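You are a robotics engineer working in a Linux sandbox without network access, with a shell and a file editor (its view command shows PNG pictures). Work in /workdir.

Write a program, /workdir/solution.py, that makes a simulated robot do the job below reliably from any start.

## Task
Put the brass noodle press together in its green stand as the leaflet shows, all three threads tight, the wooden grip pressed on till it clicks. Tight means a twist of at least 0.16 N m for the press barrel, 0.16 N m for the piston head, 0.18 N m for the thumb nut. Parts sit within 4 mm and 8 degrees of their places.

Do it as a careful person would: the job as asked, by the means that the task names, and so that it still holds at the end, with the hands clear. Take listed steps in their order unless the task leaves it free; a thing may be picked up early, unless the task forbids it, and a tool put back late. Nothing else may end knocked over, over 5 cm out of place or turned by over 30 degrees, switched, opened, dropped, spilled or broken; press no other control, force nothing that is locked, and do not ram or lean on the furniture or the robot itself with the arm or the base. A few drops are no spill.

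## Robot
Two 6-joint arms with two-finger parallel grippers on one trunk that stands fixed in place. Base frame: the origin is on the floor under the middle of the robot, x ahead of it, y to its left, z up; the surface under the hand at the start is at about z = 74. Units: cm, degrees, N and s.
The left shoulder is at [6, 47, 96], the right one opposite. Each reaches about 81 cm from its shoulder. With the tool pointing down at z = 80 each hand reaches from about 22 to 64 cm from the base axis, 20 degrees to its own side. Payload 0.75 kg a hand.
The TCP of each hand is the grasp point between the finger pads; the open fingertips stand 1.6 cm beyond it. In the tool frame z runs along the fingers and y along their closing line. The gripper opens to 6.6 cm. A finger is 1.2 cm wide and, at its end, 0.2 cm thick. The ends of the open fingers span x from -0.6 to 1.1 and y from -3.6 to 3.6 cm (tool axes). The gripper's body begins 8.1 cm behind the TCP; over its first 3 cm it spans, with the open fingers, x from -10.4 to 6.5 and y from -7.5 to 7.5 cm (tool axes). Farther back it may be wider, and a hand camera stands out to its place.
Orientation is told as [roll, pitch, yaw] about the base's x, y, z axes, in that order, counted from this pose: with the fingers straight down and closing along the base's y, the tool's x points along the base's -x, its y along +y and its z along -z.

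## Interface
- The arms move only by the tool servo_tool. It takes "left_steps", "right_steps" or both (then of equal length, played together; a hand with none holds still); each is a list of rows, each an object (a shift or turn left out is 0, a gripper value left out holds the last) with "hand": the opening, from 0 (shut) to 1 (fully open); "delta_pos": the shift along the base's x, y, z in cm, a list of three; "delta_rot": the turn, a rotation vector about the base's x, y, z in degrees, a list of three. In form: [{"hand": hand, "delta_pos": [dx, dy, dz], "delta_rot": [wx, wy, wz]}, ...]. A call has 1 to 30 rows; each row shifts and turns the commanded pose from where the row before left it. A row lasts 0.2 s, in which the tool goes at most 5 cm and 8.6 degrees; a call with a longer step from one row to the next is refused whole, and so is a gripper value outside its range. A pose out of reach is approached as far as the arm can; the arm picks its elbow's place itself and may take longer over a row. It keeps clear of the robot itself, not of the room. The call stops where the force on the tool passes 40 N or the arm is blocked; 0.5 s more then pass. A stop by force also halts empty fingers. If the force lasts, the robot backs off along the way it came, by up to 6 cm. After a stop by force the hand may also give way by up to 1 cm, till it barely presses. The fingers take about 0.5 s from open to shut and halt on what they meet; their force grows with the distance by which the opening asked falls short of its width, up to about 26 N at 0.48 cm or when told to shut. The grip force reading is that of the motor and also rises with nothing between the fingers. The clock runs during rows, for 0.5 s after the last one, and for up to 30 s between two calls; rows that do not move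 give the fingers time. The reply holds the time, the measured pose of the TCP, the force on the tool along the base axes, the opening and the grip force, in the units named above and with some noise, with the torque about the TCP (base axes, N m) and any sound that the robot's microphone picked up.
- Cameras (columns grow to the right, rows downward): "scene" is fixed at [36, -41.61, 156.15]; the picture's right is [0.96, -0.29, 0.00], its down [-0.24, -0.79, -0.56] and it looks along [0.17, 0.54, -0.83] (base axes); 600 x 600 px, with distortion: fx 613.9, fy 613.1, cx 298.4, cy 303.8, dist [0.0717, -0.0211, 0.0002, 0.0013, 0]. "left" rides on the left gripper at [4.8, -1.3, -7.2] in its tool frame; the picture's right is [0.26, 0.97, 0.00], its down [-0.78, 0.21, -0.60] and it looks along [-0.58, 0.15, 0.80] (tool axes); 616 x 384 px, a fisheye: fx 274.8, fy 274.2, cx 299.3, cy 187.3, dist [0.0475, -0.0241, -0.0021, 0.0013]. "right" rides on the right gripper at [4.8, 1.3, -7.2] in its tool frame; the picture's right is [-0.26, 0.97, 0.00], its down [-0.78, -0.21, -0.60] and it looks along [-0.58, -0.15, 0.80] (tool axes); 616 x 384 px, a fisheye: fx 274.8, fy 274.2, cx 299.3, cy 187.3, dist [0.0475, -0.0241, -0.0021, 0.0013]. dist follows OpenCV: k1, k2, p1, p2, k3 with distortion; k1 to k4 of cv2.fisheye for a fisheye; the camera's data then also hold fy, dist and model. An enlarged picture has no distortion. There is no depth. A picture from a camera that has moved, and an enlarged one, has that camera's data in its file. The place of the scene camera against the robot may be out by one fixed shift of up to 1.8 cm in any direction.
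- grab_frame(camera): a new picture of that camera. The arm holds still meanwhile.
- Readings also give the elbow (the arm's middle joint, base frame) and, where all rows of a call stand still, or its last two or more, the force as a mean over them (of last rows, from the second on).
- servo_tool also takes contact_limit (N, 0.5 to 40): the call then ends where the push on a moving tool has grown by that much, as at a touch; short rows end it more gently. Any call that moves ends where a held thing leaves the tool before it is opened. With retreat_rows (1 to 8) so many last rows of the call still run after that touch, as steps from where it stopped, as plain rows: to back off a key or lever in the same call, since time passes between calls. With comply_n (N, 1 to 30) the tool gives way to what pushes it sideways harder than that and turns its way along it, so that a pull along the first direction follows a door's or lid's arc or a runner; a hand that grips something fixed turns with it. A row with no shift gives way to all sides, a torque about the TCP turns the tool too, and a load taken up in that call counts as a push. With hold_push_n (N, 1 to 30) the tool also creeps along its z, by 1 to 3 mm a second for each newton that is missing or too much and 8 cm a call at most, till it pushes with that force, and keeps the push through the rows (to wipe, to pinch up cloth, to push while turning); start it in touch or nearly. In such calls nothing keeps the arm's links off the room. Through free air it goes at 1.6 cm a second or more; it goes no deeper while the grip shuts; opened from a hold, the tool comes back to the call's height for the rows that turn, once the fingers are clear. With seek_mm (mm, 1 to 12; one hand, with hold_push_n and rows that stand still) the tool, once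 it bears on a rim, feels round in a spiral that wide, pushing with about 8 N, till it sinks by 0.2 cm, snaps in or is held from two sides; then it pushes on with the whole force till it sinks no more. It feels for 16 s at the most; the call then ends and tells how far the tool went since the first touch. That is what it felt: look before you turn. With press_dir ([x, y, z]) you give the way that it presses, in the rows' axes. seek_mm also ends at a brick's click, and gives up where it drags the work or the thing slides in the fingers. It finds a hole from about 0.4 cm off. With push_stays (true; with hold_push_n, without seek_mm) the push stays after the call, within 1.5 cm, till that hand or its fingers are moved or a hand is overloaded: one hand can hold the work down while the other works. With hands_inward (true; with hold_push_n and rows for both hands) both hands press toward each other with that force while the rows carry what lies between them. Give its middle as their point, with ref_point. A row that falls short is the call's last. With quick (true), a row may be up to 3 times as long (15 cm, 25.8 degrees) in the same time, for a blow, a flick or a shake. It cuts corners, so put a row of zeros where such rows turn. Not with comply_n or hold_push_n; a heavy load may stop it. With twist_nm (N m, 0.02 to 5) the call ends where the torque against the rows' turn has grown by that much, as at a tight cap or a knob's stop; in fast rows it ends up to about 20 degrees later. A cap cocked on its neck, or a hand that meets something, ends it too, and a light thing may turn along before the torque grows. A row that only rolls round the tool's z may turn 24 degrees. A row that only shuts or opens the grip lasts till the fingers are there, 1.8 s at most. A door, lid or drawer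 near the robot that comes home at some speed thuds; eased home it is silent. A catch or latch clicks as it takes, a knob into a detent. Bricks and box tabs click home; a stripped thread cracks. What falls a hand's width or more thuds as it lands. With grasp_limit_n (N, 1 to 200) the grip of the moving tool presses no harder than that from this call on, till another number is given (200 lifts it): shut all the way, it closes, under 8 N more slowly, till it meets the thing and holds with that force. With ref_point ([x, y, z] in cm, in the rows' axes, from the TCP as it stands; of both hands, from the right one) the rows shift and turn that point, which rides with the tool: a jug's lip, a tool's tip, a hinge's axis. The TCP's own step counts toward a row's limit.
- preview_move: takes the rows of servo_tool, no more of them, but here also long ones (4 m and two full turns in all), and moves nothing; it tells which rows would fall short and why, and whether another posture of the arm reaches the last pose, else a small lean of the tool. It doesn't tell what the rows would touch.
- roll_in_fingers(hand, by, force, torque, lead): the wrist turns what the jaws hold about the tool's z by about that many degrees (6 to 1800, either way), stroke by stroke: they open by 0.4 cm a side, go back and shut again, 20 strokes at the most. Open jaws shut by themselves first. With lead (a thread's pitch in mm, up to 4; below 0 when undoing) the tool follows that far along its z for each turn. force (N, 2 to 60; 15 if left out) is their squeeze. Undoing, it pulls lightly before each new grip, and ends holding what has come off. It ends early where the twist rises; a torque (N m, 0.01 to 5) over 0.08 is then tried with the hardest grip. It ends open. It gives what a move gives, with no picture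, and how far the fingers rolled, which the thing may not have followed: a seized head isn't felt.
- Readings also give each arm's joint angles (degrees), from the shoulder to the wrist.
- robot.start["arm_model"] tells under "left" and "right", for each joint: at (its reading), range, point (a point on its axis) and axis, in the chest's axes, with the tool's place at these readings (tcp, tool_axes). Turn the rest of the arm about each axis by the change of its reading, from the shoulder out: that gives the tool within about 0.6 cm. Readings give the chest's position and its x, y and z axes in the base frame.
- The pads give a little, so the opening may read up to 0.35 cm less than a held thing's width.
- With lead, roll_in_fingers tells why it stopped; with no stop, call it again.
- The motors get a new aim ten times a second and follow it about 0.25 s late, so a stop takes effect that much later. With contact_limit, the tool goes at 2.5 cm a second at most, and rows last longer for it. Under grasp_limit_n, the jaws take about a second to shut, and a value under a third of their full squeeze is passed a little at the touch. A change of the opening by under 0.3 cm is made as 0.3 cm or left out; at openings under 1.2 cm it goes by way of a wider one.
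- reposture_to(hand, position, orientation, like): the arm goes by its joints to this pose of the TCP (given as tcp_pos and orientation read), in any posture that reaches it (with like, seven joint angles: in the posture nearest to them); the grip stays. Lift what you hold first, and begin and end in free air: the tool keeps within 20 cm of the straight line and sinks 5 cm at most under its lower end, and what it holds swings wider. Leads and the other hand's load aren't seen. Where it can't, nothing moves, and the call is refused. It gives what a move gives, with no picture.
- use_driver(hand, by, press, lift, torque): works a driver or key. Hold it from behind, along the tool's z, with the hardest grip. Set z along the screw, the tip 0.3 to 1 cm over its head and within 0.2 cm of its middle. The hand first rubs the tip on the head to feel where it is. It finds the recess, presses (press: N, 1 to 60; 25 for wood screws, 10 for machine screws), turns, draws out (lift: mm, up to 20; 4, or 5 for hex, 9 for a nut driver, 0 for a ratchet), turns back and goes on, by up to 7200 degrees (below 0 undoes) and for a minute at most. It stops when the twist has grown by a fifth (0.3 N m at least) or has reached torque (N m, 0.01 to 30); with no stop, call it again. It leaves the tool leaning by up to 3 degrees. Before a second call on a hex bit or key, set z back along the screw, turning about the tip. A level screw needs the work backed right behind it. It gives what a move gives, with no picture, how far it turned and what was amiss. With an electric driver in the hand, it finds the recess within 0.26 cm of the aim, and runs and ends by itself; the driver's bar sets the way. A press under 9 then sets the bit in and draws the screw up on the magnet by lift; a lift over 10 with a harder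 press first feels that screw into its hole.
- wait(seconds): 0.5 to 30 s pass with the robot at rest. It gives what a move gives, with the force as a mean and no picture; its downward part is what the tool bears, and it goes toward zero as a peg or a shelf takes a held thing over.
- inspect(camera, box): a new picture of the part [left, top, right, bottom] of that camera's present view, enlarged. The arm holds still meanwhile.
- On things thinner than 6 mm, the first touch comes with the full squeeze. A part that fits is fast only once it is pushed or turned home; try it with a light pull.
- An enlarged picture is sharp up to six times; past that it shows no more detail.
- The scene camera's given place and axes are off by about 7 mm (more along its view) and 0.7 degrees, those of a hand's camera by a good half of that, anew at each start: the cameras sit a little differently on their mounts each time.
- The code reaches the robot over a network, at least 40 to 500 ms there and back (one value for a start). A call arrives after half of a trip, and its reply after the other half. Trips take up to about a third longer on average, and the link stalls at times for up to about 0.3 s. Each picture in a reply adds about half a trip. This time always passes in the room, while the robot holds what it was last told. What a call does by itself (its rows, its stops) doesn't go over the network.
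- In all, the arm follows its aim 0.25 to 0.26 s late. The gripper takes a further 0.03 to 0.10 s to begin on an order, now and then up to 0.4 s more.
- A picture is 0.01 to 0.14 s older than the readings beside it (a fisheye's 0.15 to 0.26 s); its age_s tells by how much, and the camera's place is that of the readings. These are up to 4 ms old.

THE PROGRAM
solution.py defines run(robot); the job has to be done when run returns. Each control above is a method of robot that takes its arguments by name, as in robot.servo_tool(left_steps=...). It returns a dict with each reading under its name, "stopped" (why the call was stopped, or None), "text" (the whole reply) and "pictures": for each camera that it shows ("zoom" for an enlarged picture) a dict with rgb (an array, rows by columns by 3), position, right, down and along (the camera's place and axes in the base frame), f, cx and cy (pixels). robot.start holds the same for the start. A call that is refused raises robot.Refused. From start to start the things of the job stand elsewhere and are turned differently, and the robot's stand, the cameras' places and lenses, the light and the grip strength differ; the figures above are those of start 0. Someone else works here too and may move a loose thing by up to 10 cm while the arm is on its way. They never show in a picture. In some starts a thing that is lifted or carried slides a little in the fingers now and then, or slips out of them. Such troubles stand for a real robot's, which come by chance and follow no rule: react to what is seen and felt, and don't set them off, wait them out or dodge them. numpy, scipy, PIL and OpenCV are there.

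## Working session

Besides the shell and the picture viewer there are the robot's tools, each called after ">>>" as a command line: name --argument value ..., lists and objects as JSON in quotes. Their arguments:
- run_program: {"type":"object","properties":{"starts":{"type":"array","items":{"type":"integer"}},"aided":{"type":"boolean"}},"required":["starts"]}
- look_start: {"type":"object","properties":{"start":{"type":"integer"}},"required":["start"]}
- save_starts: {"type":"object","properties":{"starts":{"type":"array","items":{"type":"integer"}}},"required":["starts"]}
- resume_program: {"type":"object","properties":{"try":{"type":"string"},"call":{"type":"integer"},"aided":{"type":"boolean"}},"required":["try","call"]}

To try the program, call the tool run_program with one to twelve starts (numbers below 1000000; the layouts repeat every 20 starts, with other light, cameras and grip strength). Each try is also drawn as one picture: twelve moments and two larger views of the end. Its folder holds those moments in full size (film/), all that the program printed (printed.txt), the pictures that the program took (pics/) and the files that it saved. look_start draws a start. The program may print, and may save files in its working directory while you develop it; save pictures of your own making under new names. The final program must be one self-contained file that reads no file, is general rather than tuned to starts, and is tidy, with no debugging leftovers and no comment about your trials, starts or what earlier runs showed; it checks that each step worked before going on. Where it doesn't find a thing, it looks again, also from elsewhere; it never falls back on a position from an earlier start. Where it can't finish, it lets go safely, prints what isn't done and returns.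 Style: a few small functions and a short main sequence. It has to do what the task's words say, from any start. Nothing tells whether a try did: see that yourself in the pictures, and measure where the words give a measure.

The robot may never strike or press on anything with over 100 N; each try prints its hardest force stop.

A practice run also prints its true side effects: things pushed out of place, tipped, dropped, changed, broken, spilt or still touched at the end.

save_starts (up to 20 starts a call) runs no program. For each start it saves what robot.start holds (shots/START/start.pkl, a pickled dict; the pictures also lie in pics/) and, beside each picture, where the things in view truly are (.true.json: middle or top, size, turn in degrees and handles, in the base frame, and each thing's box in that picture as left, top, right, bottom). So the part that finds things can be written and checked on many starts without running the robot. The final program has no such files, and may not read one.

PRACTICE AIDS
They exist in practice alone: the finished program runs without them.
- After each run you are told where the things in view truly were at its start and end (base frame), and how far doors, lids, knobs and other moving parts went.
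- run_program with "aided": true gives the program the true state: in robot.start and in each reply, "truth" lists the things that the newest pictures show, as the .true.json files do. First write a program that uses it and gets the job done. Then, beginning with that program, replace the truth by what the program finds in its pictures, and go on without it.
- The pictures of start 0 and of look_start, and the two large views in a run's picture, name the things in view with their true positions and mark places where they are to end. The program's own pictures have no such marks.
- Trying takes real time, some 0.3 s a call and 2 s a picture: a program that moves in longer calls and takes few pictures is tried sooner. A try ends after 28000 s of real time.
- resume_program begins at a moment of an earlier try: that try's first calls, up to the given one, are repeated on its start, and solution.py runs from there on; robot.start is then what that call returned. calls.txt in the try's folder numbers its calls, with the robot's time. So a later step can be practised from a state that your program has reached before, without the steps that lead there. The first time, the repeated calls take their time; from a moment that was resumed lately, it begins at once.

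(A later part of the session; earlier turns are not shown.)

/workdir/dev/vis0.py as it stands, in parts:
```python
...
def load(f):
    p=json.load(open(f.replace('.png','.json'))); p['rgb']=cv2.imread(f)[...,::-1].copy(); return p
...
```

```bash
cd /workdir; ls -la . dev tools runs /tmp/*.pkl; cat dev/base0.py dev/kin0.py
```

```text
-rw-r--r--  1 agent agent     71397 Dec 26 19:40 /tmp/err.pkl
-rw-r--r--  1 agent agent 345480600 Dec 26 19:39 /tmp/obs.pkl
-rw-r--r--  1 agent agent 345483332 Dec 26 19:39 /tmp/obs2.pkl

.:
total 40
drwxr-xr-x  8 agent agent 4096 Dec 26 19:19 .
drwxr-xr-x 22 root  root  4096 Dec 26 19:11 ..
drwxr-xr-x  2 agent agent 4096 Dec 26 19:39 dev
drwxr-xr-x  2 agent agent 4096 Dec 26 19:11 pics
drwxr-xr-x 12 agent agent 4096 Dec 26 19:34 runs
drwxr-xr-x 22 agent agent 4096 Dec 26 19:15 shots
-rw-r--r--  1 agent agent 5796 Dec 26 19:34 solution.py
drwxr-xr-x  3 agent agent 4096 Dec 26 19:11 start0
drwxr-xr-x  2 agent agent 4096 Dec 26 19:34 tools

dev:
total 76
drwxr-xr-x 2 agent agent  4096 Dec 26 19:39 .
drwxr-xr-x 8 agent agent  4096 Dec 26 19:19 ..
-rw-r--r-- 1 agent agent  1192 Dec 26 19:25 an1.py
-rw-r--r-- 1 agent agent   920 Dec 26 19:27 an2.py
-rw-r--r-- 1 agent agent   926 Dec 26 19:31 an3.py
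-rw-r--r-- 1 agent agent  3547 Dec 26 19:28 base0.py
-rw-r--r-- 1 agent agent  1639 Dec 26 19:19 e1.py
-rw-r--r-- 1 agent agent  1851 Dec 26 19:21 e2.py
-rw-r--r-- 1 agent agent  1124 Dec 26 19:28 e3.py
-rw-r--r-- 1 agent agent   870 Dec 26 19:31 e4.py
-rw-r--r-- 1 agent agent   892 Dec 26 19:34 e5.py
-rw-r--r-- 1 agent agent  1772 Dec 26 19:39 err1.py
-rw-r--r-- 1 agent agent   483 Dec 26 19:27 geo1.py
-rw-r--r-- 1 agent agent  2218 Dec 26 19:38 geo2.py
-rw-r--r-- 1 agent agent  2104 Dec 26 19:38 geo3.py
-rw-r--r-- 1 agent agent  1357 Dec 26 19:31 kin0.py
-rw-r--r-- 1 agent agent 10262 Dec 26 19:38 vis0.py

runs:
total 48
drwxr-xr-x 12 agent agent 4096 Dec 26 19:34 .
drwxr-xr-x  8 agent agent 4096 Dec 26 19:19 ..
drwxr-xr-x  4 agent agent 4096 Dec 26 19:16 002_start8
drwxr-xr-x  4 agent agent 4096 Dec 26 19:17 003_start8
drwxr-xr-x  4 agent agent 4096 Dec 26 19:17 003_start9
drwxr-xr-x  4 agent agent 4096 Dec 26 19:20 004_start1
drwxr-xr-x  4 agent agent 4096 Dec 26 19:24 005_start1
drwxr-xr-x  4 agent agent 4096 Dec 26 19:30 006_start3
drwxr-xr-x  4 agent agent 4096 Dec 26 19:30 006_start5
drwxr-xr-x  4 agent agent 4096 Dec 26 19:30 006_start6
drwxr-xr-x  4 agent agent 4096 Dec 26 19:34 007_start3
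drwxr-xr-x  4 agent agent 4096 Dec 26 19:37 008_start3

tools:
total 16
drwxr-xr-x 2 agent agent 4096 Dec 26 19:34 .
drwxr-xr-x 8 agent agent 4096 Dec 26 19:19 ..
-rw-r--r-- 1 agent agent  669 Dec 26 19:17 mont.py
-rw-r--r-- 1 agent agent  927 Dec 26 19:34 plot.py
import numpy as np, json, cv2, pickle, time, os
from scipy.spatial.transform import Rotation as Rot
R0=np.diag([-1.,1,-1])
def ori(o): return Rot.from_euler('xyz',o,degrees=True).as_matrix()@R0
def rv(R): return np.degrees(Rot.from_matrix(R).as_rotvec())
def cam_axes(p): return np.array([p['right'],p['down'],p['along']]).T
def proj(p,X):
    v=(np.atleast_2d(X)-p['position'])@cam_axes(p)
    K=np.array([[p['f'],0,p['cx']],[0,p.get('fy',p['f']),p['cy']],[0,0,1]])
    if p.get('model')=='fisheye':
        return cv2.fisheye.projectPoints(v[None],np.zeros(3),np.zeros(3),K,p['dist'])[0][0]
    return cv2.projectPoints(v,np.zeros(3),np.zeros(3),K,p.get('dist',np.zeros(5)))[0][:,0]
class A:
    def __init__(s,robot): s.r=robot; s.last=robot.start
    def pose(s,h): return np.array(s.last[h+'_tcp_pos']),ori(s.last[h+'_orientation'])
    def show(s,h,tag=''):
        l=s.last; print(tag,h,l['time_s'],l[h+'_tcp_pos'],l[h+'_orientation'],'F',l[h+'_force'],'T',l[h+'_torque'],'op',l[h+'_opening'],l[h+'_gripper_force'],l['stopped'])
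    def rows(s,h,rows,**k):
        s.last=s.r.servo_tool(**{h+'_steps':rows},**k); return s.last
    def by(s,h,d=(0,0,0),w=(0,0,0),n=None,step=3,**k):
        d=np.array(d,float);w=np.array(w,float)
        n=n or int(max(1,np.ceil(np.linalg.norm(d)/step),np.ceil(np.linalg.norm(w)/7)))
        return s.rows(h,[{'delta_pos':list(d/n),'delta_rot':list(w/n)}]*n,**k)
    def to(s,h,p,o=(0,0,0),**k):
        p0,R=s.pose(h); return s.by(h,np.array(p)-p0,rv(ori(o)@R.T),**k)
class Log:
    """Wraps the robot and keeps every call and reply."""
    def __init__(s,r): s.r=r; s.start=r.start; s.Refused=r.Refused; s.log=[('start',{},{k:v for k,v in r.start.items() if k!='pictures'})]
    def __getattr__(s,n):
        def f(**k):
            o=getattr(s.r,n)(**k); s.log.append((n,k,{a:b for a,b in o.items() if a!='pictures'}))
            ex=[l for l in o['text'].split('\n') if l and not l.startswith(('left_','right_','time_s','chest')) and 'joints allow' not in l and 'f, cx and cy' not in l]
            if ex and n not in('grab_frame','inspect'): print('   >>',len(s.log)-1,n,' | '.join(ex))
            return o
        return f
    def save(s): pickle.dump(s.log,open('log.pkl','wb'))
def look(robot,h,X,rad):
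    p=robot.grab_frame(camera=h)['pictures'][h]
    u=proj(p,X)[0]; d=np.linalg.norm(np.array(X)-p['position']); hw=rad/d*p['f']
    H,W=p['rgb'].shape[:2]
    return robot.inspect(camera=h,box=[max(0,u[0]-hw),max(0,u[1]-hw),min(W,u[0]+hw),min(H,u[1]+hw)])
def tool(tilt,az): return Rot.from_euler('yz',[-tilt,az],degrees=True).as_matrix()@R0
def zoom(robot,cam,p,X,rad):
    """p: camera data with its present place"""
    u=proj(p,X)[0]; d=np.linalg.norm(np.array(X)-p['position']); hw=rad/d*p['f']
    H,W=p['rgb'].shape[:2]
    return robot.inspect(camera=cam,box=[max(0,u[0]-hw),max(0,u[1]-hw),min(W,u[0]+hw),min(H,u[1]+hw)])
class B(A):
    def __init__(s,robot):
        A.__init__(s,robot); s.cmd={h:s.pose(h) for h in('left','right')}
        s.mount={}
        for h in s.cmd:
            p,R=s.pose(h); c=robot.start['pictures'][h]; s.mount[h]=(R.T@(c['position']-p),R.T@cam_axes(c))
    def go(s,h,p,R,**k):
        p0,R1=s.cmd[h]; s.cmd[h]=(np.array(p,float),R); return s.by(h,np.array(p)-p0,rv(R@R1.T),**k)
    def cam(s,h):
        p,R=s.pose(h); c=dict(s.r.start['pictures'][h]); c['position']=p+R@s.mount[h][0]; c['right'],c['down'],c['along']=(R@s.mount[h][1]).T; return c
    def zoom(s,h,X,rad): return zoom(s.r,h,s.cam(h) if h!='scene' else s.r.start['pictures'][h],X,rad)
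import numpy as np
from scipy.spatial.transform import Rotation as Rot
USE=[0,1,3,4,5,6]
class Kin:
    def __init__(s,m,chest=(0,0,96)):
        s.at=np.array(m['at'])[USE]; s.pt=np.array(m['point'])[USE]+chest; a=np.array(m['axis'])[USE]; s.ax=a/np.linalg.norm(a,axis=1)[:,None]
        s.T0=np.eye(4); s.T0[:3,:3]=Rot.from_matrix(np.array(m['tool_axes']).T).as_matrix(); s.T0[:3,3]=np.array(m['tcp'])+chest
    def fk(s,q):
        """tool pose and Jacobian (cm/deg, deg/deg)"""
        T=np.eye(4); A=[];P=[]
        for Ri,a,p in zip(Rot.from_rotvec(s.ax*(q-s.at)[:,None],degrees=True).as_matrix(),s.ax,s.pt):
            A.append(T[:3,:3]@a); P.append(T[:3,:3]@p+T[:3,3]); M=np.eye(4); M[:3,:3]=Ri; M[:3,3]=p-Ri@p; T=T@M
        T=T@s.T0; A=np.array(A)
        return T,np.vstack([np.radians(np.cross(A,T[:3,3]-np.array(P))).T,A.T])
    def ik(s,T,q):
        q=np.array(q,float)
        for i in range(40):
            F,J=s.fk(q); e=np.r_[T[:3,3]-F[:3,3],Rot.from_matrix(T[:3,:3]@F[:3,:3].T).as_rotvec(degrees=True)]
            if np.abs(e).max()<1e-4: break
            d=np.linalg.solve(J.T@J+1e-4*np.eye(6),J.T@e); q+=d/max(1,np.abs(d).max()/15)
        return q,np.abs(e).max()
def reading(o,h):
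    T=np.eye(4); T[:3,:3]=Rot.from_euler('xyz',o[h+'_orientation'],degrees=True).as_matrix()@np.diag([-1.,1,-1]); T[:3,3]=o[h+'_tcp_pos']; return T
```

```bash
cd /workdir; cat dev/vis0.py; cat dev/err1.py; cat dev/e5.py
```

```text
import numpy as np, json, cv2
from scipy.spatial.transform import Rotation as Rot
def pose(p=(0,0,0),w=(0,0,0)):
    T=np.eye(4); T[:3,:3]=Rot.from_rotvec(w,degrees=True).as_matrix(); T[:3,3]=p; return T
def app(T,X): return np.asarray(X,float)@T[:3,:3].T+T[:3,3]
inv=np.linalg.inv
def unit(v): return v/np.maximum(np.linalg.norm(v,axis=-1,keepdims=True),1e-9)
class Lathe:
    def __init__(s,prof,at=None,soft=(),gap=0,n=72):
        s.prof=np.array(prof,float); s.at=np.eye(4) if at is None else at; s.soft=soft; s.gap=gap; s.n=n
    def edges(s,eye):
        e=app(inv(s.at),eye); P=[];T=[];I=[]
        for i,(r,z) in enumerate(s.prof):
            if r>0:
                a=(np.arange(s.n)+.5)*2*np.pi/s.n; keep=np.ones(s.n,bool)
                if i in s.soft:
                    keep[:]=False
                    if 0<i<len(s.prof)-1:
                        face=[d[1]*(e[0]*np.cos(a)+e[1]*np.sin(a)-r)-d[0]*(e[2]-z) for d in np.diff(s.prof[i-1:i+2],axis=0)]
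                        keep=face[0]*face[1]<0
                P.append(np.c_[r*np.cos(a),r*np.sin(a),z+0*a]); T.append(np.c_[-np.sin(a),np.cos(a),0*a]); I.append(np.where(keep,i,-1))
        for i,((r0,z0),(r1,z1)) in enumerate(zip(s.prof[:-1],s.prof[1:])):
            if z1<=z0: continue
            c=(r0+(r1-r0)/(z1-z0)*(e[2]-z0))/np.hypot(e[0],e[1])
            ok=abs(c)<1; c=np.clip(c,-1,1)
            for sg in(1,-1):
                a=np.arctan2(e[1],e[0])+sg*np.arccos(c); t=(np.arange(16)+.5)/16; r=r0+(r1-r0)*t
                P.append(np.c_[r*np.cos(a),r*np.sin(a),z0+(z1-z0)*t]); T.append(np.tile(unit(np.array([(r1-r0)*np.cos(a),(r1-r0)*np.sin(a),z1-z0])),(16,1))); I.append(np.full(16,100+i if ok else -1))
        P,T,I=map(np.concatenate,(P,T,I))
        I=np.where(np.abs(P[:,1])<s.gap*1.15,-1,I)
        return app(s.at,P),T@s.at[:3,:3].T,I
    def hides(s,eye,X):
        M=inv(s.at); X=app(M,X); d=app(M,eye)-X; d=unit(d); hit=np.zeros(len(X),bool)
        for (r0,z0),(r1,z1) in zip(s.prof[:-1],s.prof[1:]):
            with np.errstate(all='ignore'):
                if abs(z1-z0)<1e-6:
                    t=(z0-X[:,2])/d[:,2]; H=X+t[:,None]*d; r=np.hypot(H[:,0],H[:,1])
                    hit|=(t>0.02)&(r>=min(r0,r1))&(r<=max(r0,r1))
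                else:
                    k=(r1-r0)/(z1-z0); rr=r0+k*(X[:,2]-z0); dr=k*d[:,2]
                    a=d[:,0]**2+d[:,1]**2-dr**2; b=X[:,0]*d[:,0]+X[:,1]*d[:,1]-rr*dr; c=X[:,0]**2+X[:,1]**2-rr**2
                    q=np.sqrt(b*b-a*c)
                    for t in((-b-q)/a,(-b+q)/a):
                        z=X[:,2]+t*d[:,2]; hit|=(t>0.02)&(z>=min(z0,z1))&(z<=max(z0,z1))
        return hit
class Box:
    def __init__(s,lo,hi,bevel=0.05,n=16): s.lo=np.array(lo,float); s.hi=np.array(hi,float); s.bevel=bevel; s.n=n
    def edges(s,eye):
        P=[];T=[];I=[]; mid=(s.lo+s.hi)/2; h=(s.hi-s.lo)/2-s.bevel
        for ax in range(3):
            u,v=(ax+1)%3,(ax+2)%3
            for su in(1,-1):
                for sv in(1,-1):
                    c=mid.copy(); c[u]+=su*h[u]; c[v]+=sv*h[v]; e=eye-c
                    n=np.zeros(3); n[u],n[v]=-e[v],e[u]; n=unit(n)
                    if n[u]*su<0: n=-n
                    sil=n[v]*sv>=0
                    t=((np.arange(s.n)+.5)/s.n*2-1)*h[ax]; p=np.tile(c+n*s.bevel,(s.n,1)); p[:,ax]+=t
                    P.append(p); T.append(np.tile(np.eye(3)[ax],(s.n,1))); I.append(np.full(s.n,200 if sil else -1))
        return map(np.concatenate,(P,T,I))
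    def hides(s,eye,X):
        d=unit(eye-X); k=s.bevel*0.7+0.005
        with np.errstate(all='ignore'):
            a=(s.lo+k-X)/d; b=(s.hi-k-X)/d
        t0=np.minimum(a,b).max(1); t1=np.maximum(a,b).min(1)
        return (t1>t0)&(t1>0.02)
def edges(model,eye):
    E=[tuple(m.edges(eye)) for m in model]
    P,T,I=(np.concatenate([e[k] for e in E]) for k in range(3))
    return P,T,I
def visible(model,eye,P):
    hit=np.zeros(len(P),bool)
    for m in model: hit|=m.hides(eye,P)
    return ~hit
class View:
    def __init__(s,p):
        s.rgb=p['rgb']; s.f=p['f']; s.c=np.array([p['cx'],p['cy']]); s.T=np.eye(4)
        s.T[:3,:3]=Rot.from_matrix(np.array([p['right'],p['down'],p['along']]).T).as_matrix(); s.T[:3,3]=p['position']
        s.img=cv2.GaussianBlur(np.log(s.rgb.astype(np.float32)+15),(0,0),0.8)
    def px(s,X): return X[...,:2]/X[...,2:]*s.f+s.c
def load(f):
    p=json.load(open(f.replace('.png','.json'))); p['rgb']=cv2.imread(f)[...,::-1].copy(); return p
def match(v,u,n,L):
    k=np.arange(-L-1,L+2,1.0); t=n[:,::-1]*[1,-1]; prof=0
    for o in(-2,0,2):
        g=(u[:,None]+n[:,None]*k[None,:,None]+t[:,None]*o).astype(np.float32)
        prof=prof+cv2.remap(v.img,g[...,0],g[...,1],cv2.INTER_LINEAR,borderMode=cv2.BORDER_REPLICATE)/3
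    G=np.linalg.norm(prof[:,2:]-prof[:,:-2],axis=2)/2; k=k[1:-1]
    pk=np.zeros_like(G,bool); pk[:,1:-1]=(G[:,1:-1]>G[:,:-2])&(G[:,1:-1]>=G[:,2:])&(G[:,1:-1]>0.015)
    sc=pk*np.sqrt(G)*np.exp(-0.5*(k/(0.6*L))**2); j=np.clip(sc.argmax(1),1,len(k)-2); i=np.arange(len(u))
    a,b,c=G[i,j-1],G[i,j],G[i,j+1]
    return k[j]+np.clip(0.5*(a-c)/np.minimum(a-2*b+c,-1e-9),-.5,.5),np.where(sc.max(1)>0,b,0)
def setup(v,model,M):
    eye=inv(M)[:3,3]; P,T,I=edges(model,eye); X=app(M,P); u=v.px(X); t=unit(v.px(app(M,P+T*.01))-u); n=t[:,::-1]*[1,-1]
    H,W=v.rgb.shape[:2]
    ok=(I>=0)&visible(model,eye,P)&(u>3).all(1)&(u<[W-4,H-4]).all(1)
    return P,u,n,ok,I
def dark(v,u,n):
    return np.zeros(len(u),bool)
def fit(v,model,M,Ls=(20,20,12,12,8,8,5,5,3,3),sig=(1,1,1,5,5,5)):
    M0=M.copy()
    for L in Ls:
        P,u,n,ok,I=setup(v,model,M); P,u,n=P[ok],u[ok],n[ok]; d,g=match(v,u,n,L)
        J=np.stack([((v.px(app(M@pose(*(np.eye(6)[i]*1e-3).reshape(2,3)),P))-u)*n).sum(1)/1e-3 for i in range(6)],1)
        D=inv(M0)@M; x0=np.r_[D[:3,3],Rot.from_matrix(D[:3,:3]).as_rotvec(degrees=True)]; x=np.zeros(6); W=np.diag(1/np.array(sig,float)**2)
        for it in range(6):
            r=d-J@x; w=np.minimum(g/0.05,1)/(1+(r/(L*.25))**2)**2/(L*.25)**2
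            x=np.linalg.solve((J.T*w)@J+W,(J.T*w)@d-W@x0)
        M=M@pose(x[:3],x[3:])
    return M,np.mean((np.abs(r)<1)&(g>0))
def coarse(v,model,M,R=80):
    P,u,n,ok,I=setup(v,model,M); u,n=u[ok],n[ok]
    im=cv2.GaussianBlur(v.img,(0,0),2.0); gx=cv2.Sobel(im,cv2.CV_32F,1,0)/8; gy=cv2.Sobel(im,cv2.CV_32F,0,1)/8
    A=np.stack([(gx*gx-gy*gy).sum(2),2*(gx*gy).sum(2)],2); A/=((gx*gx+gy*gy).sum(2)+0.01**2)[...,None]
    A=np.pad(A,((R,R),(R,R),(0,0))); S=0
    for (x,y),(a,b) in zip(np.round(u).astype(int),n): S=S+A[y:y+2*R+1,x:x+2*R+1]@np.float32([a*a-b*b,2*a*b])
    j=np.unravel_index(S.argmax(),S.shape); sh=np.array(j[::-1])-R
    c=app(M,P[ok].mean(0)); c2=np.r_[(v.px(c)+sh-v.c)/v.f,1]; w=np.cross(unit(c),unit(c2))
    return pose(w=np.degrees(w))@M
def draw(v,model,M,im=None,S=1):
    if im is None: im=cv2.resize(v.rgb,None,fx=S,fy=S,interpolation=cv2.INTER_CUBIC)
    P,u,n,ok,I=setup(v,model,M)
    for p in u[ok]: cv2.circle(im,tuple(np.round(((p+.5)*S-.5)*16).astype(int)),12,(0,255,255),-1,cv2.LINE_AA,4)
    return im
def models(d):
    g=lambda k:d[k]
    m={}
    m['ring']=[Lathe([(g('r_hole'),0),(g('r_out'),0),(g('r_out'),g('r_h')),(g('r_in'),g('r_h')),(g('r_in'),g('r_led')),(g('r_hole'),g('r_led')),(g('r_hole'),0)])]+[Box((a,-g('r_lw'),g('r_l0')),(b,g('r_lw'),g('r_l1')),.08,6) for a,b in((2.7,g('r_lx')),(-g('r_lx'),-2.7))]
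    m['stand']=[Box((-g('s_x'),-g('s_y'),g('s_z0')),(g('s_x'),g('s_y'),g('s_h')),g('s_b'),40),Lathe([(g('s_out'),g('s_h')),(g('s_out'),g('s_top')),(g('s_in'),g('s_top')),(g('s_in'),g('s_h'))],gap=.7)]
    m['disc']=[Lathe([(0,0),(g('d_r'),0),(g('d_r'),g('d_h')),(0,g('d_h'))])]
    m['barrel']=[Lathe([(g('b_in'),0),(g('b_out'),0),(g('b_out'),g('b_h')),(g('b_in'),g('b_h')),(g('b_in'),0)])]+[Lathe([(g('b_hr'),2.45),(g('b_hr'),g('b_hx0')),(g('b_hr1'),g('b_hx')),(0,g('b_hx'))],pose((0,0,g('b_hz')),(0,s*90,0)),soft=(0,1),n=12) for s in(1,-1)]
    m['head']=[Lathe([(0,0),(g('h_r0'),0),(g('h_r0'),g('h_z0')),(0.6,g('h_z0')),(0.6,g('h_z1')),(g('h_r1'),g('h_z1')),(g('h_r1'),g('h_z2')),(g('h_r2'),g('h_z3')),(g('h_r3'),g('h_z4')),(g('h_rod'),g('h_z4')),(g('h_rod'),g('h_z5')),(g('h_col'),g('h_z6')),(g('h_col'),g('h_z7')),(g('h_spl'),g('h_z7')),(g('h_spl'),g('h_z8')),(g('h_st'),g('h_z9')),(g('h_st'),g('h_z10')),(g('h_tip'),g('h_top')),(0,g('h_top'))],soft=(3,4,9,10,13,14,15,16))]
    m['crank']=[Lathe([(g('c_in'),0),(g('c_out'),0),(g('c_out'),g('c_h')),(g('c_in'),g('c_h')),(g('c_in'),0)]),Box((.8,-g('c_w'),0),(g('c_x1'),g('c_w'),g('c_bh')),.1),Box((-g('c_x0'),-g('c_w'),0),(-.8,g('c_w'),g('c_bh')),.1),
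        Lathe([(g('c_pr'),g('c_bh')),(g('c_pr'),g('c_pz')),(g('c_pt'),g('c_top')),(0,g('c_top'))],pose((g('c_px'),0,0)),soft=(1,),n=24),
        Lathe([(g('k_r0'),g('c_bh')),(g('k_r1'),g('k_z1')),(g('k_r2'),g('k_z2')),(g('k_r3'),g('k_z3')),(0,g('k_z3'))],pose((g('k_x'),0,0)),soft=(0,),n=24)]
    m['washer']=[Lathe([(g('w_in'),0),(g('w_r'),0),(g('w_r'),g('w_h')),(g('w_in'),g('w_h')),(g('w_in'),0)])]
    m['nut']=[Lathe([(0,0),(g('n_r'),0),(g('n_r'),g('n_z')),(g('n_r1'),g('n_z1')),(g('n_r2'),g('n_z2')),(0,g('n_z2'))],soft=(3,4))]
    m['grip']=[Lathe([(0,0),(g('g_r'),0),(g('g_r1'),g('g_z1')),(g('g_r2'),g('g_z2')),(g('g_r3'),g('g_z3')),(0,g('g_z3'))],soft=())]
    return m
D=dict(c_x1=6,c_x0=6,r_out=2.88,d_r=2.4,w_r=1.1,h_top=12.85,n_z2=1.8,s_x=7,s_z0=0.1,b_h=8.3,r_hole=2.0,r_h=1.5,r_in=2.6,r_led=.3,r_lw=.45,r_l0=0,r_l1=1.2,r_lx=4.0,s_y=5.5,s_h=1.4,s_b=.3,s_out=3.6,s_top=2.1,s_in=3.0,d_h=.2,
 b_in=2.25,b_out=2.45,b_hr=.42,b_hx0=4.6,b_hr1=.28,b_hx=4.9,b_hz=6.0,
 h_r0=2.1,h_z0=.6,h_z1=1.7,h_r1=2.9,h_z2=2.9,h_r2=1.1,h_z3=3.1,h_r3=.9,h_z4=4.2,h_rod=.55,h_z5=9.4,h_col=1.1,h_z6=9.7,h_z7=10,h_spl=.45,h_z8=11.3,h_st=.28,h_z9=11.5,h_z10=12.7,h_tip=.2,
 c_in=.52,c_out=1.1,c_h=1.5,c_w=.6,c_bh=.7,c_pr=.35,c_pz=3.4,c_pt=.25,c_top=3.7,c_px=5.2,k_r0=.5,k_r1=.8,k_z1=1.2,k_r2=.75,k_z2=1.7,k_r3=.45,k_z3=2.1,k_x=-5.2,
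 w_in=.37,w_h=.3,n_r=1.25,n_z=1.2,n_r1=.9,n_z1=1.6,n_r2=.3,g_r=1.0,g_r1=1.0,g_z1=3.0,g_r2=1.2,g_z2=3.65,g_r3=1.0,g_z3=4.2)
TRUE=dict(ring=(48.1,20,74.9,-80),disc=(48.1,31,75.9,-90),crank=(47.1,-13.2,74.9,-78),washer=(47.1,-24,75.7,-90),barrel=(61.1,24,74.9,-105),head=(62.1,-13,74.9,-90),nut=(55.1,-24,74.9,-90),grip=(63.1,-24,74.9,-90),stand=(51.1,4,74.9,-90))
TP={k:pose(v[:3],(0,0,v[3])) for k,v in TRUE.items()}
import sys,glob,pickle; sys.path.insert(0,'dev')
from vis0 import *
from kin0 import *
import vis0
np.set_printoptions(precision=2,suppress=True,linewidth=200)
_,_,D=pickle.load(open('/tmp/obs2.pkl','rb')); m=models(D)['stand']
old=vis0.setup
def setup2(v,model,M):
    P,u,n,ok,I=old(v,model,M)
    if not hasattr(v,'dk'):
        f=cv2.blur(v.rgb.astype(np.float32),(5,5)); v.dk=cv2.dilate(cv2.erode(((f.max(2)<75)&(f[...,1]<1.15*f[...,0])&(f[...,0]<1.7*f[...,2])).astype(np.uint8),np.ones((5,5))),np.ones((15,15)))>0
    uu=np.clip(np.nan_to_num(u).round().astype(int),0,615)
    return P,u,n,ok&~v.dk[uu[:,1],uu[:,0]],I
vis0.setup=setup2
data=[]
for run in ['006_start3','006_start5','006_start6']:
    log=pickle.load(open(f'runs/{run}/log.pkl','rb')); fs=sorted(glob.glob(f'runs/{run}/pics/*zoom.png')); j=0; last=log[0][2]; prev={}
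    for i,(n,k,o) in enumerate(log):
        if n=='servo_tool': last=o
        if n!='inspect': continue
        f=fs[j]; j+=1; h=k['camera']
        if h=='scene': continue
        v=View(load(f)); M0=inv(v.T)@TP['stand']; best=None
        for s in(0.88,0.94,1,1.06,1.12):
            M=M0.copy(); M[:3,3]*=s
            try: M=coarse(v,m,M,60); M,q=fit(v,m,M,Ls=(30,30,20,20,12,12,8,8,5,5,3,3))
            except Exception as e: continue
            if best is None or q>best[0]: best=(q,M)
        Tc=TP['stand']@inv(best[1]); rd=reading(last,h); Tt=Tc@inv(v.T)@rd
        q=np.array(last[h+'_joint angles'])[USE]
        print(run[4:],h[0],i,round(best[0],2),q.round(),'tcp',Tt[:3,3]-rd[:3,3],'rot(tool)',Rot.from_matrix(rd[:3,:3].T@Tt[:3,:3]).as_rotvec(degrees=True))
        data.append(dict(run=run,h=h,q=q,read=v.T,true=Tc,rd=rd,score=best[0],am=log[0][2]['arm_model'][h],f=f))
pickle.dump(data,open('/tmp/err.pkl','wb'))
def run(robot):
    robot=Log(robot)
    try: go(robot)
    finally: robot.save()
def go(robot):
    a=B(robot); S=np.array([51.1,4,76.5])
    a.go('left',[27,30,95],tool(0,-40)); a.go('right',[27,-30,95],tool(0,40))
    for h,R,p in(('left',tool(25,-43),S+[0,0,5]),):
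        a.go(h,p,R); K=Kin(robot.start['arm_model'][h]); T=np.eye(4); T[:3,:3]=R; T[:3,3]=p
        q0,e=K.ik(T,np.array(a.last[h+'_joint angles'])[USE]); out=[]
        for j,st in((4,.1),(3,.15),(0,.06),(2,.12),(1,.15),(None,0)):
          for s in (list(range(1,11))+list(range(9,-11,-1))+list(range(-9,1)) if j is not None else [0]*10):
            qc=q0.copy()
            if j is not None: qc[j]+=s*st
            C=K.fk(qc)[0]; a.go(h,C[:3,3],C[:3,:3],n=1)
            q=np.array(a.last[h+'_joint angles'])[USE]; out.append(np.r_[qc-q0,q-q0,np.array(a.last[h+'_tcp_pos'])-p,C[:3,3]-p])
        np.save(h+'.npy',out)
```

View /workdir/start0/pics/000_scene.png

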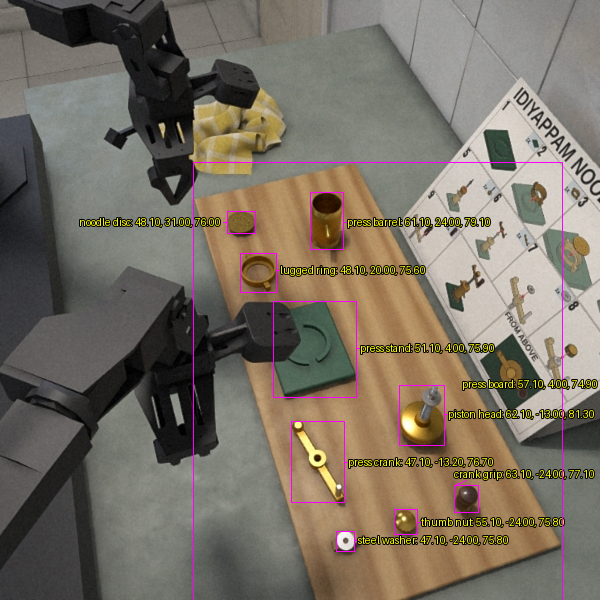

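```bash
cd /workdir; ls shots/3 shots/3/pics; cat shots/3/pics/000_scene.true.json | head -c 2500; echo; python3 - <<'E'
import json,glob
for n in range(20):
    t=json.load(open(f'shots/{n}/pics/000_scene.true.json'))
    if isinstance(t,dict): t=t.get('things',t)
    print(n,[(x['name'].split()[-1],x.get('centre')) for x in t if x['name'] in('press stand','press crank','lugged ring','thumb nut')])
E
python3 -c "
import pickle
_,_,D=pickle.load(open('/tmp/obs2.pkl','rb')); print({k:round(float(v),3) for k,v in D.items()}); pickle.dump(D,open('/workdir/dev/D.pkl','wb'))"; cp /tmp/err.pkl dev/err.pkl
```

```text
shots/3:
pics
start.pkl

shots/3/pics:
000_left.json
000_left.png
000_left.true.json
000_right.json
000_right.png
000_right.true.json
000_scene.json
000_scene.png
000_scene.true.json
{"time_s": 0.0, "things": [{"name": "lugged ring", "centre": [48.1, 20.0, 75.6], "size": [8.0, 5.8, 1.5], "yaw": -80.0, "tilt": 0, "foot_top_z": [74.9, 76.4], "box": [262, 407, 309, 462]}, {"name": "noodle disc", "centre": [48.1, 31.0, 76.0], "size": [4.8, 4.8, 0.2], "yaw": -90.0, "tilt": 0, "foot_top_z": [75.9, 76.1], "box": [234, 484, 278, 524]}, {"name": "press crank", "centre": [47.1, -13.2, 76.7], "size": [12.0, 2.3, 3.7], "yaw": -78.0, "tilt": 0, "foot_top_z": [74.9, 78.6], "box": [343, 257, 358, 313]}, {"name": "steel washer", "centre": [47.1, -24.0, 75.8], "size": [2.2, 2.2, 0.3], "yaw": -90.0, "tilt": 0, "foot_top_z": [75.7, 76.0], "box": [358, 252, 370, 260]}, {"name": "press barrel", "centre": [61.1, 24.0, 79.1], "size": [9.8, 5.0, 8.5], "yaw": -105.0, "tilt": 0, "foot_top_z": [74.9, 83.4], "box": [141, 373, 200, 453]}, {"name": "piston head", "centre": [62.1, -13.0, 81.3], "size": [5.8, 5.8, 12.9], "yaw": -90.0, "tilt": 0, "foot_top_z": [74.9, 87.8], "box": [248, 212, 282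, 286]}, {"name": "thumb nut", "centre": [55.1, -24.0, 75.8], "size": [2.6, 2.5, 1.8], "yaw": -90.0, "tilt": 0, "foot_top_z": [74.9, 76.7], "box": [314, 244, 328, 257]}, {"name": "crank grip", "centre": [63.1, -24.0, 77.1], "size": [2.5, 2.4, 4.5], "yaw": -90.0, "tilt": 0, "foot_top_z": [74.9, 79.4], "box": [272, 225, 286, 250]}, {"name": "press stand", "centre": [51.1, 4.0, 75.9], "size": [14.0, 11.0, 2.1], "yaw": -90.0, "tilt": 0, "foot_top_z": [74.9, 77.0], "box": [248, 313, 346, 389]}, {"name": "press board", "centre": [57.1, 4.0, 74.9], "size": [72.0, 31.0, 1.9], "yaw": -90.0, "tilt": 0, "foot_top_z": [74.0, 75.9], "box": [12, 220, 402, 610]}]}
0 [('ring', [48.1, 20.0, 75.6]), ('crank', [47.1, -13.2, 76.7]), ('nut', [55.1, -24.0, 75.8]), ('stand', [51.1, 4.0, 75.9])]
1 [('ring', [48.1, 20.0, 75.6]), ('crank', [47.1, -13.2, 76.7]), ('nut', [55.1, -24.0, 75.8]), ('stand', [51.1, 4.0, 75.9])]
2 [('ring', [48.1, 20.0, 75.6]), ('crank', [47.1, -13.2, 76.7]), ('nut', [55.1, -24.0, 75.8]), ('stand', [51.1, 4.0, 75.9])]
3 [('ring', [48.1, 20.0, 75.6]), ('crank', [47.1, -13.2, 76.7]), ('nut', [55.1, -24.0, 75.8]), ('stand', [51.1, 4.0, 75.9])]
4 [('ring', [48.1, 20.0, 75.6]), ('crank', [47.1, -13.2, 76.7]), ('nut', [55.1, -24.0, 75.8]), ('stand', [51.1, 4.0, 75.9])]
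5 [('ring', [48.1, 20.0, 75.6]), ('crank', [47.1, -13.2, 76.7]), ('nut', [55.1, -24.0, 75.8]), ('stand', [51.1, 4.0, 75.9])]
6 [('ring', [48.1, 20.0, 75.6]), ('crank', [47.1, -13.2, 76.7]), ('nut', [55.1, -24.0, 75.8]), ('stand', [51.1, 4.0, 75.9])]
7 [('ring', [48.1, 20.0, 75.6]), ('crank', [47.1, -13.2, 76.7]), ('nut', [55.1, -24.0, 75.8]), ('stand', [51.1, 4.0, 75.9])]
8 [('ring', [48.1, 20.0, 75.6]), ('crank', [47.1, -13.2, 76.7]), ('nut', [55.1, -24.0, 75.8]), ('stand', [51.1, 4.0, 75.9])]
9 [('ring', [48.1, 20.0, 75.6]), ('crank', [47.1, -13.2, 76.7]), ('nut', [55.1, -24.0, 75.8]), ('stand', [51.1, 4.0, 75.9])]
10 [('ring', [48.1, 20.0, 75.6]), ('crank', [47.1, -13.2, 76.7]), ('nut', [55.1, -24.0, 75.8]), ('stand', [51.1, 4.0, 75.9])]
11 [('ring', [48.1, 20.0, 75.6]), ('crank', [47.1, -13.2, 76.7]), ('nut', [55.1, -24.0, 75.8]), ('stand', [51.1, 4.0, 75.9])]
12 [('ring', [48.1, 20.0, 75.6]), ('crank', [47.1, -13.2, 76.7]), ('nut', [55.1, -24.0, 75.8]), ('stand', [51.1, 4.0, 75.9])]
13 [('ring', [48.1, 20.0, 75.6]), ('crank', [47.1, -13.2, 76.7]), ('nut', [55.1, -24.0, 75.8]), ('stand', [51.1, 4.0, 75.9])]
14 [('ring', [48.1, 20.0, 75.6]), ('crank', [47.1, -13.2, 76.7]), ('nut', [55.1, -24.0, 75.8]), ('stand', [51.1, 4.0, 75.9])]
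15 [('ring', [48.1, 20.0, 75.6]), ('crank', [47.1, -13.2, 76.7]), ('nut', [55.1, -24.0, 75.8]), ('stand', [51.1, 4.0, 75.9])]
16 [('ring', [48.1, 20.0, 75.6]), ('crank', [47.1, -13.2, 76.7]), ('nut', [55.1, -24.0, 75.8]), ('stand', [51.1, 4.0, 75.9])]
17 [('ring', [48.1, 20.0, 75.6]), ('crank', [47.1, -13.2, 76.7]), ('nut', [55.1, -24.0, 75.8]), ('stand', [51.1, 4.0, 75.9])]
18 [('ring', [48.1, 20.0, 75.6]), ('crank', [47.1, -13.2, 76.7]), ('nut', [55.1, -24.0, 75.8]), ('stand', [51.1, 4.0, 75.9])]
19 [('ring', [48.1, 20.0, 75.6]), ('crank', [47.1, -13.2, 76.7]), ('nut', [55.1, -24.0, 75.8]), ('stand', [51.1, 4.0, 75.9])]Traceback (most recent call last):
  File "<string>", line 3, in <module>
    _,_,D=pickle.load(open('/tmp/obs2.pkl','rb')); print({k:round(float(v),3) for k,v in D.items()}); pickle.dump(D,open('/workdir/dev/D.pkl','wb'))
          ~~~~~~~~~~~^^^^^^^^^^^^^^^^^^^^^^^^^^^^
ModuleNotFoundError: No module named 'vis0'
```

```bash
cd /workdir; python3 - <<'E'
import pickle,numpy as np
s=pickle.load(open('shots/3/start.pkl','rb'))
print(s.keys()); print(s['text'][:3000]); print(s['arm_model']['left'])
E
```

```text
dict_keys(['stopped', 'text', 'time_s', 'left_tcp_pos', 'left_orientation', 'left_force', 'left_torque', 'left_opening', 'left_gripper_force', 'left_joint angles', 'left_elbow', 'right_tcp_pos', 'right_orientation', 'right_force', 'right_torque', 'right_opening', 'right_gripper_force', 'right_joint angles', 'right_elbow', 'chest position', 'chest axes', 'pictures', 'arm_model'])
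time_s: 0.0
left_tcp_pos: [27.04, 10.34, 107.31]
left_orientation: [1.0, 0.6, -0.2]
left_force: [-0.9, -0.2, -0.5]
left_torque: [0.02, 0.02, 0.0]
left_opening: 6.6
left_gripper_force: 0.0
left_joint angles: [60.1, 13.7, 0.0, 69.5, 0.0, 98.0, 59.9]
left_elbow: [12.4, 35.8, 123.7]
right_tcp_pos: [31.68, -15.72, 103.19]
right_orientation: [-0.9, 0.8, 0.2]
right_force: [-0.6, -0.5, -0.4]
right_torque: [-0.01, -0.01, 0.0]
right_opening: 6.6
right_gripper_force: 0.0
right_joint angles: [50.6, 9.7, 0.0, 83.0, 0.0, 88.6, 50.4]
right_elbow: [12.89, -38.51, 124.6]
chest position: [-0.0, -0.01, 96.0]
chest axes: [[1.0, 0.0, 0.0], [0.0, 1.0, 0.0], [0.0, 0.0, 1.0]]
{'at': [60.14, 13.67, 0.0, 69.55, 0.02, 97.97, 59.9], 'range': [[-175.0, 175.0], [-104.0, 70.0], [0.0, 0.0], [2.0, 178.0], [-175.0, 175.0], [-105.0, 126.0], [-175.0, 175.0]], 'point': [[6.0, 47.0, -4.8], [6.0, 47.0, 0.0], [6.0, 47.0, 0.0], [12.41, 35.83, 27.74], [22.3, 18.61, 30.1], [27.24, 10.0, 31.28], [27.13, 10.18, 20.81]], 'axis': [[0.0, 0.0, -1.0], [0.8673, 0.4979, 0.0], [0.0, 0.0, 0.0], [0.8673, 0.4979, 0.0], [-0.4944, 0.8612, -0.118], [0.8673, 0.4978, -0.0003], [0.0106, -0.0179, 0.9998]], 'slides': [False, False, False, False, False, False, False], 'tcp': [27.04, 10.35, 11.31], 'tool_axes': [[-0.9999, 0.0033, 0.0098], [0.0035, 0.9998, 0.0179], [-0.0098, 0.0179, -0.9998]]}
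```

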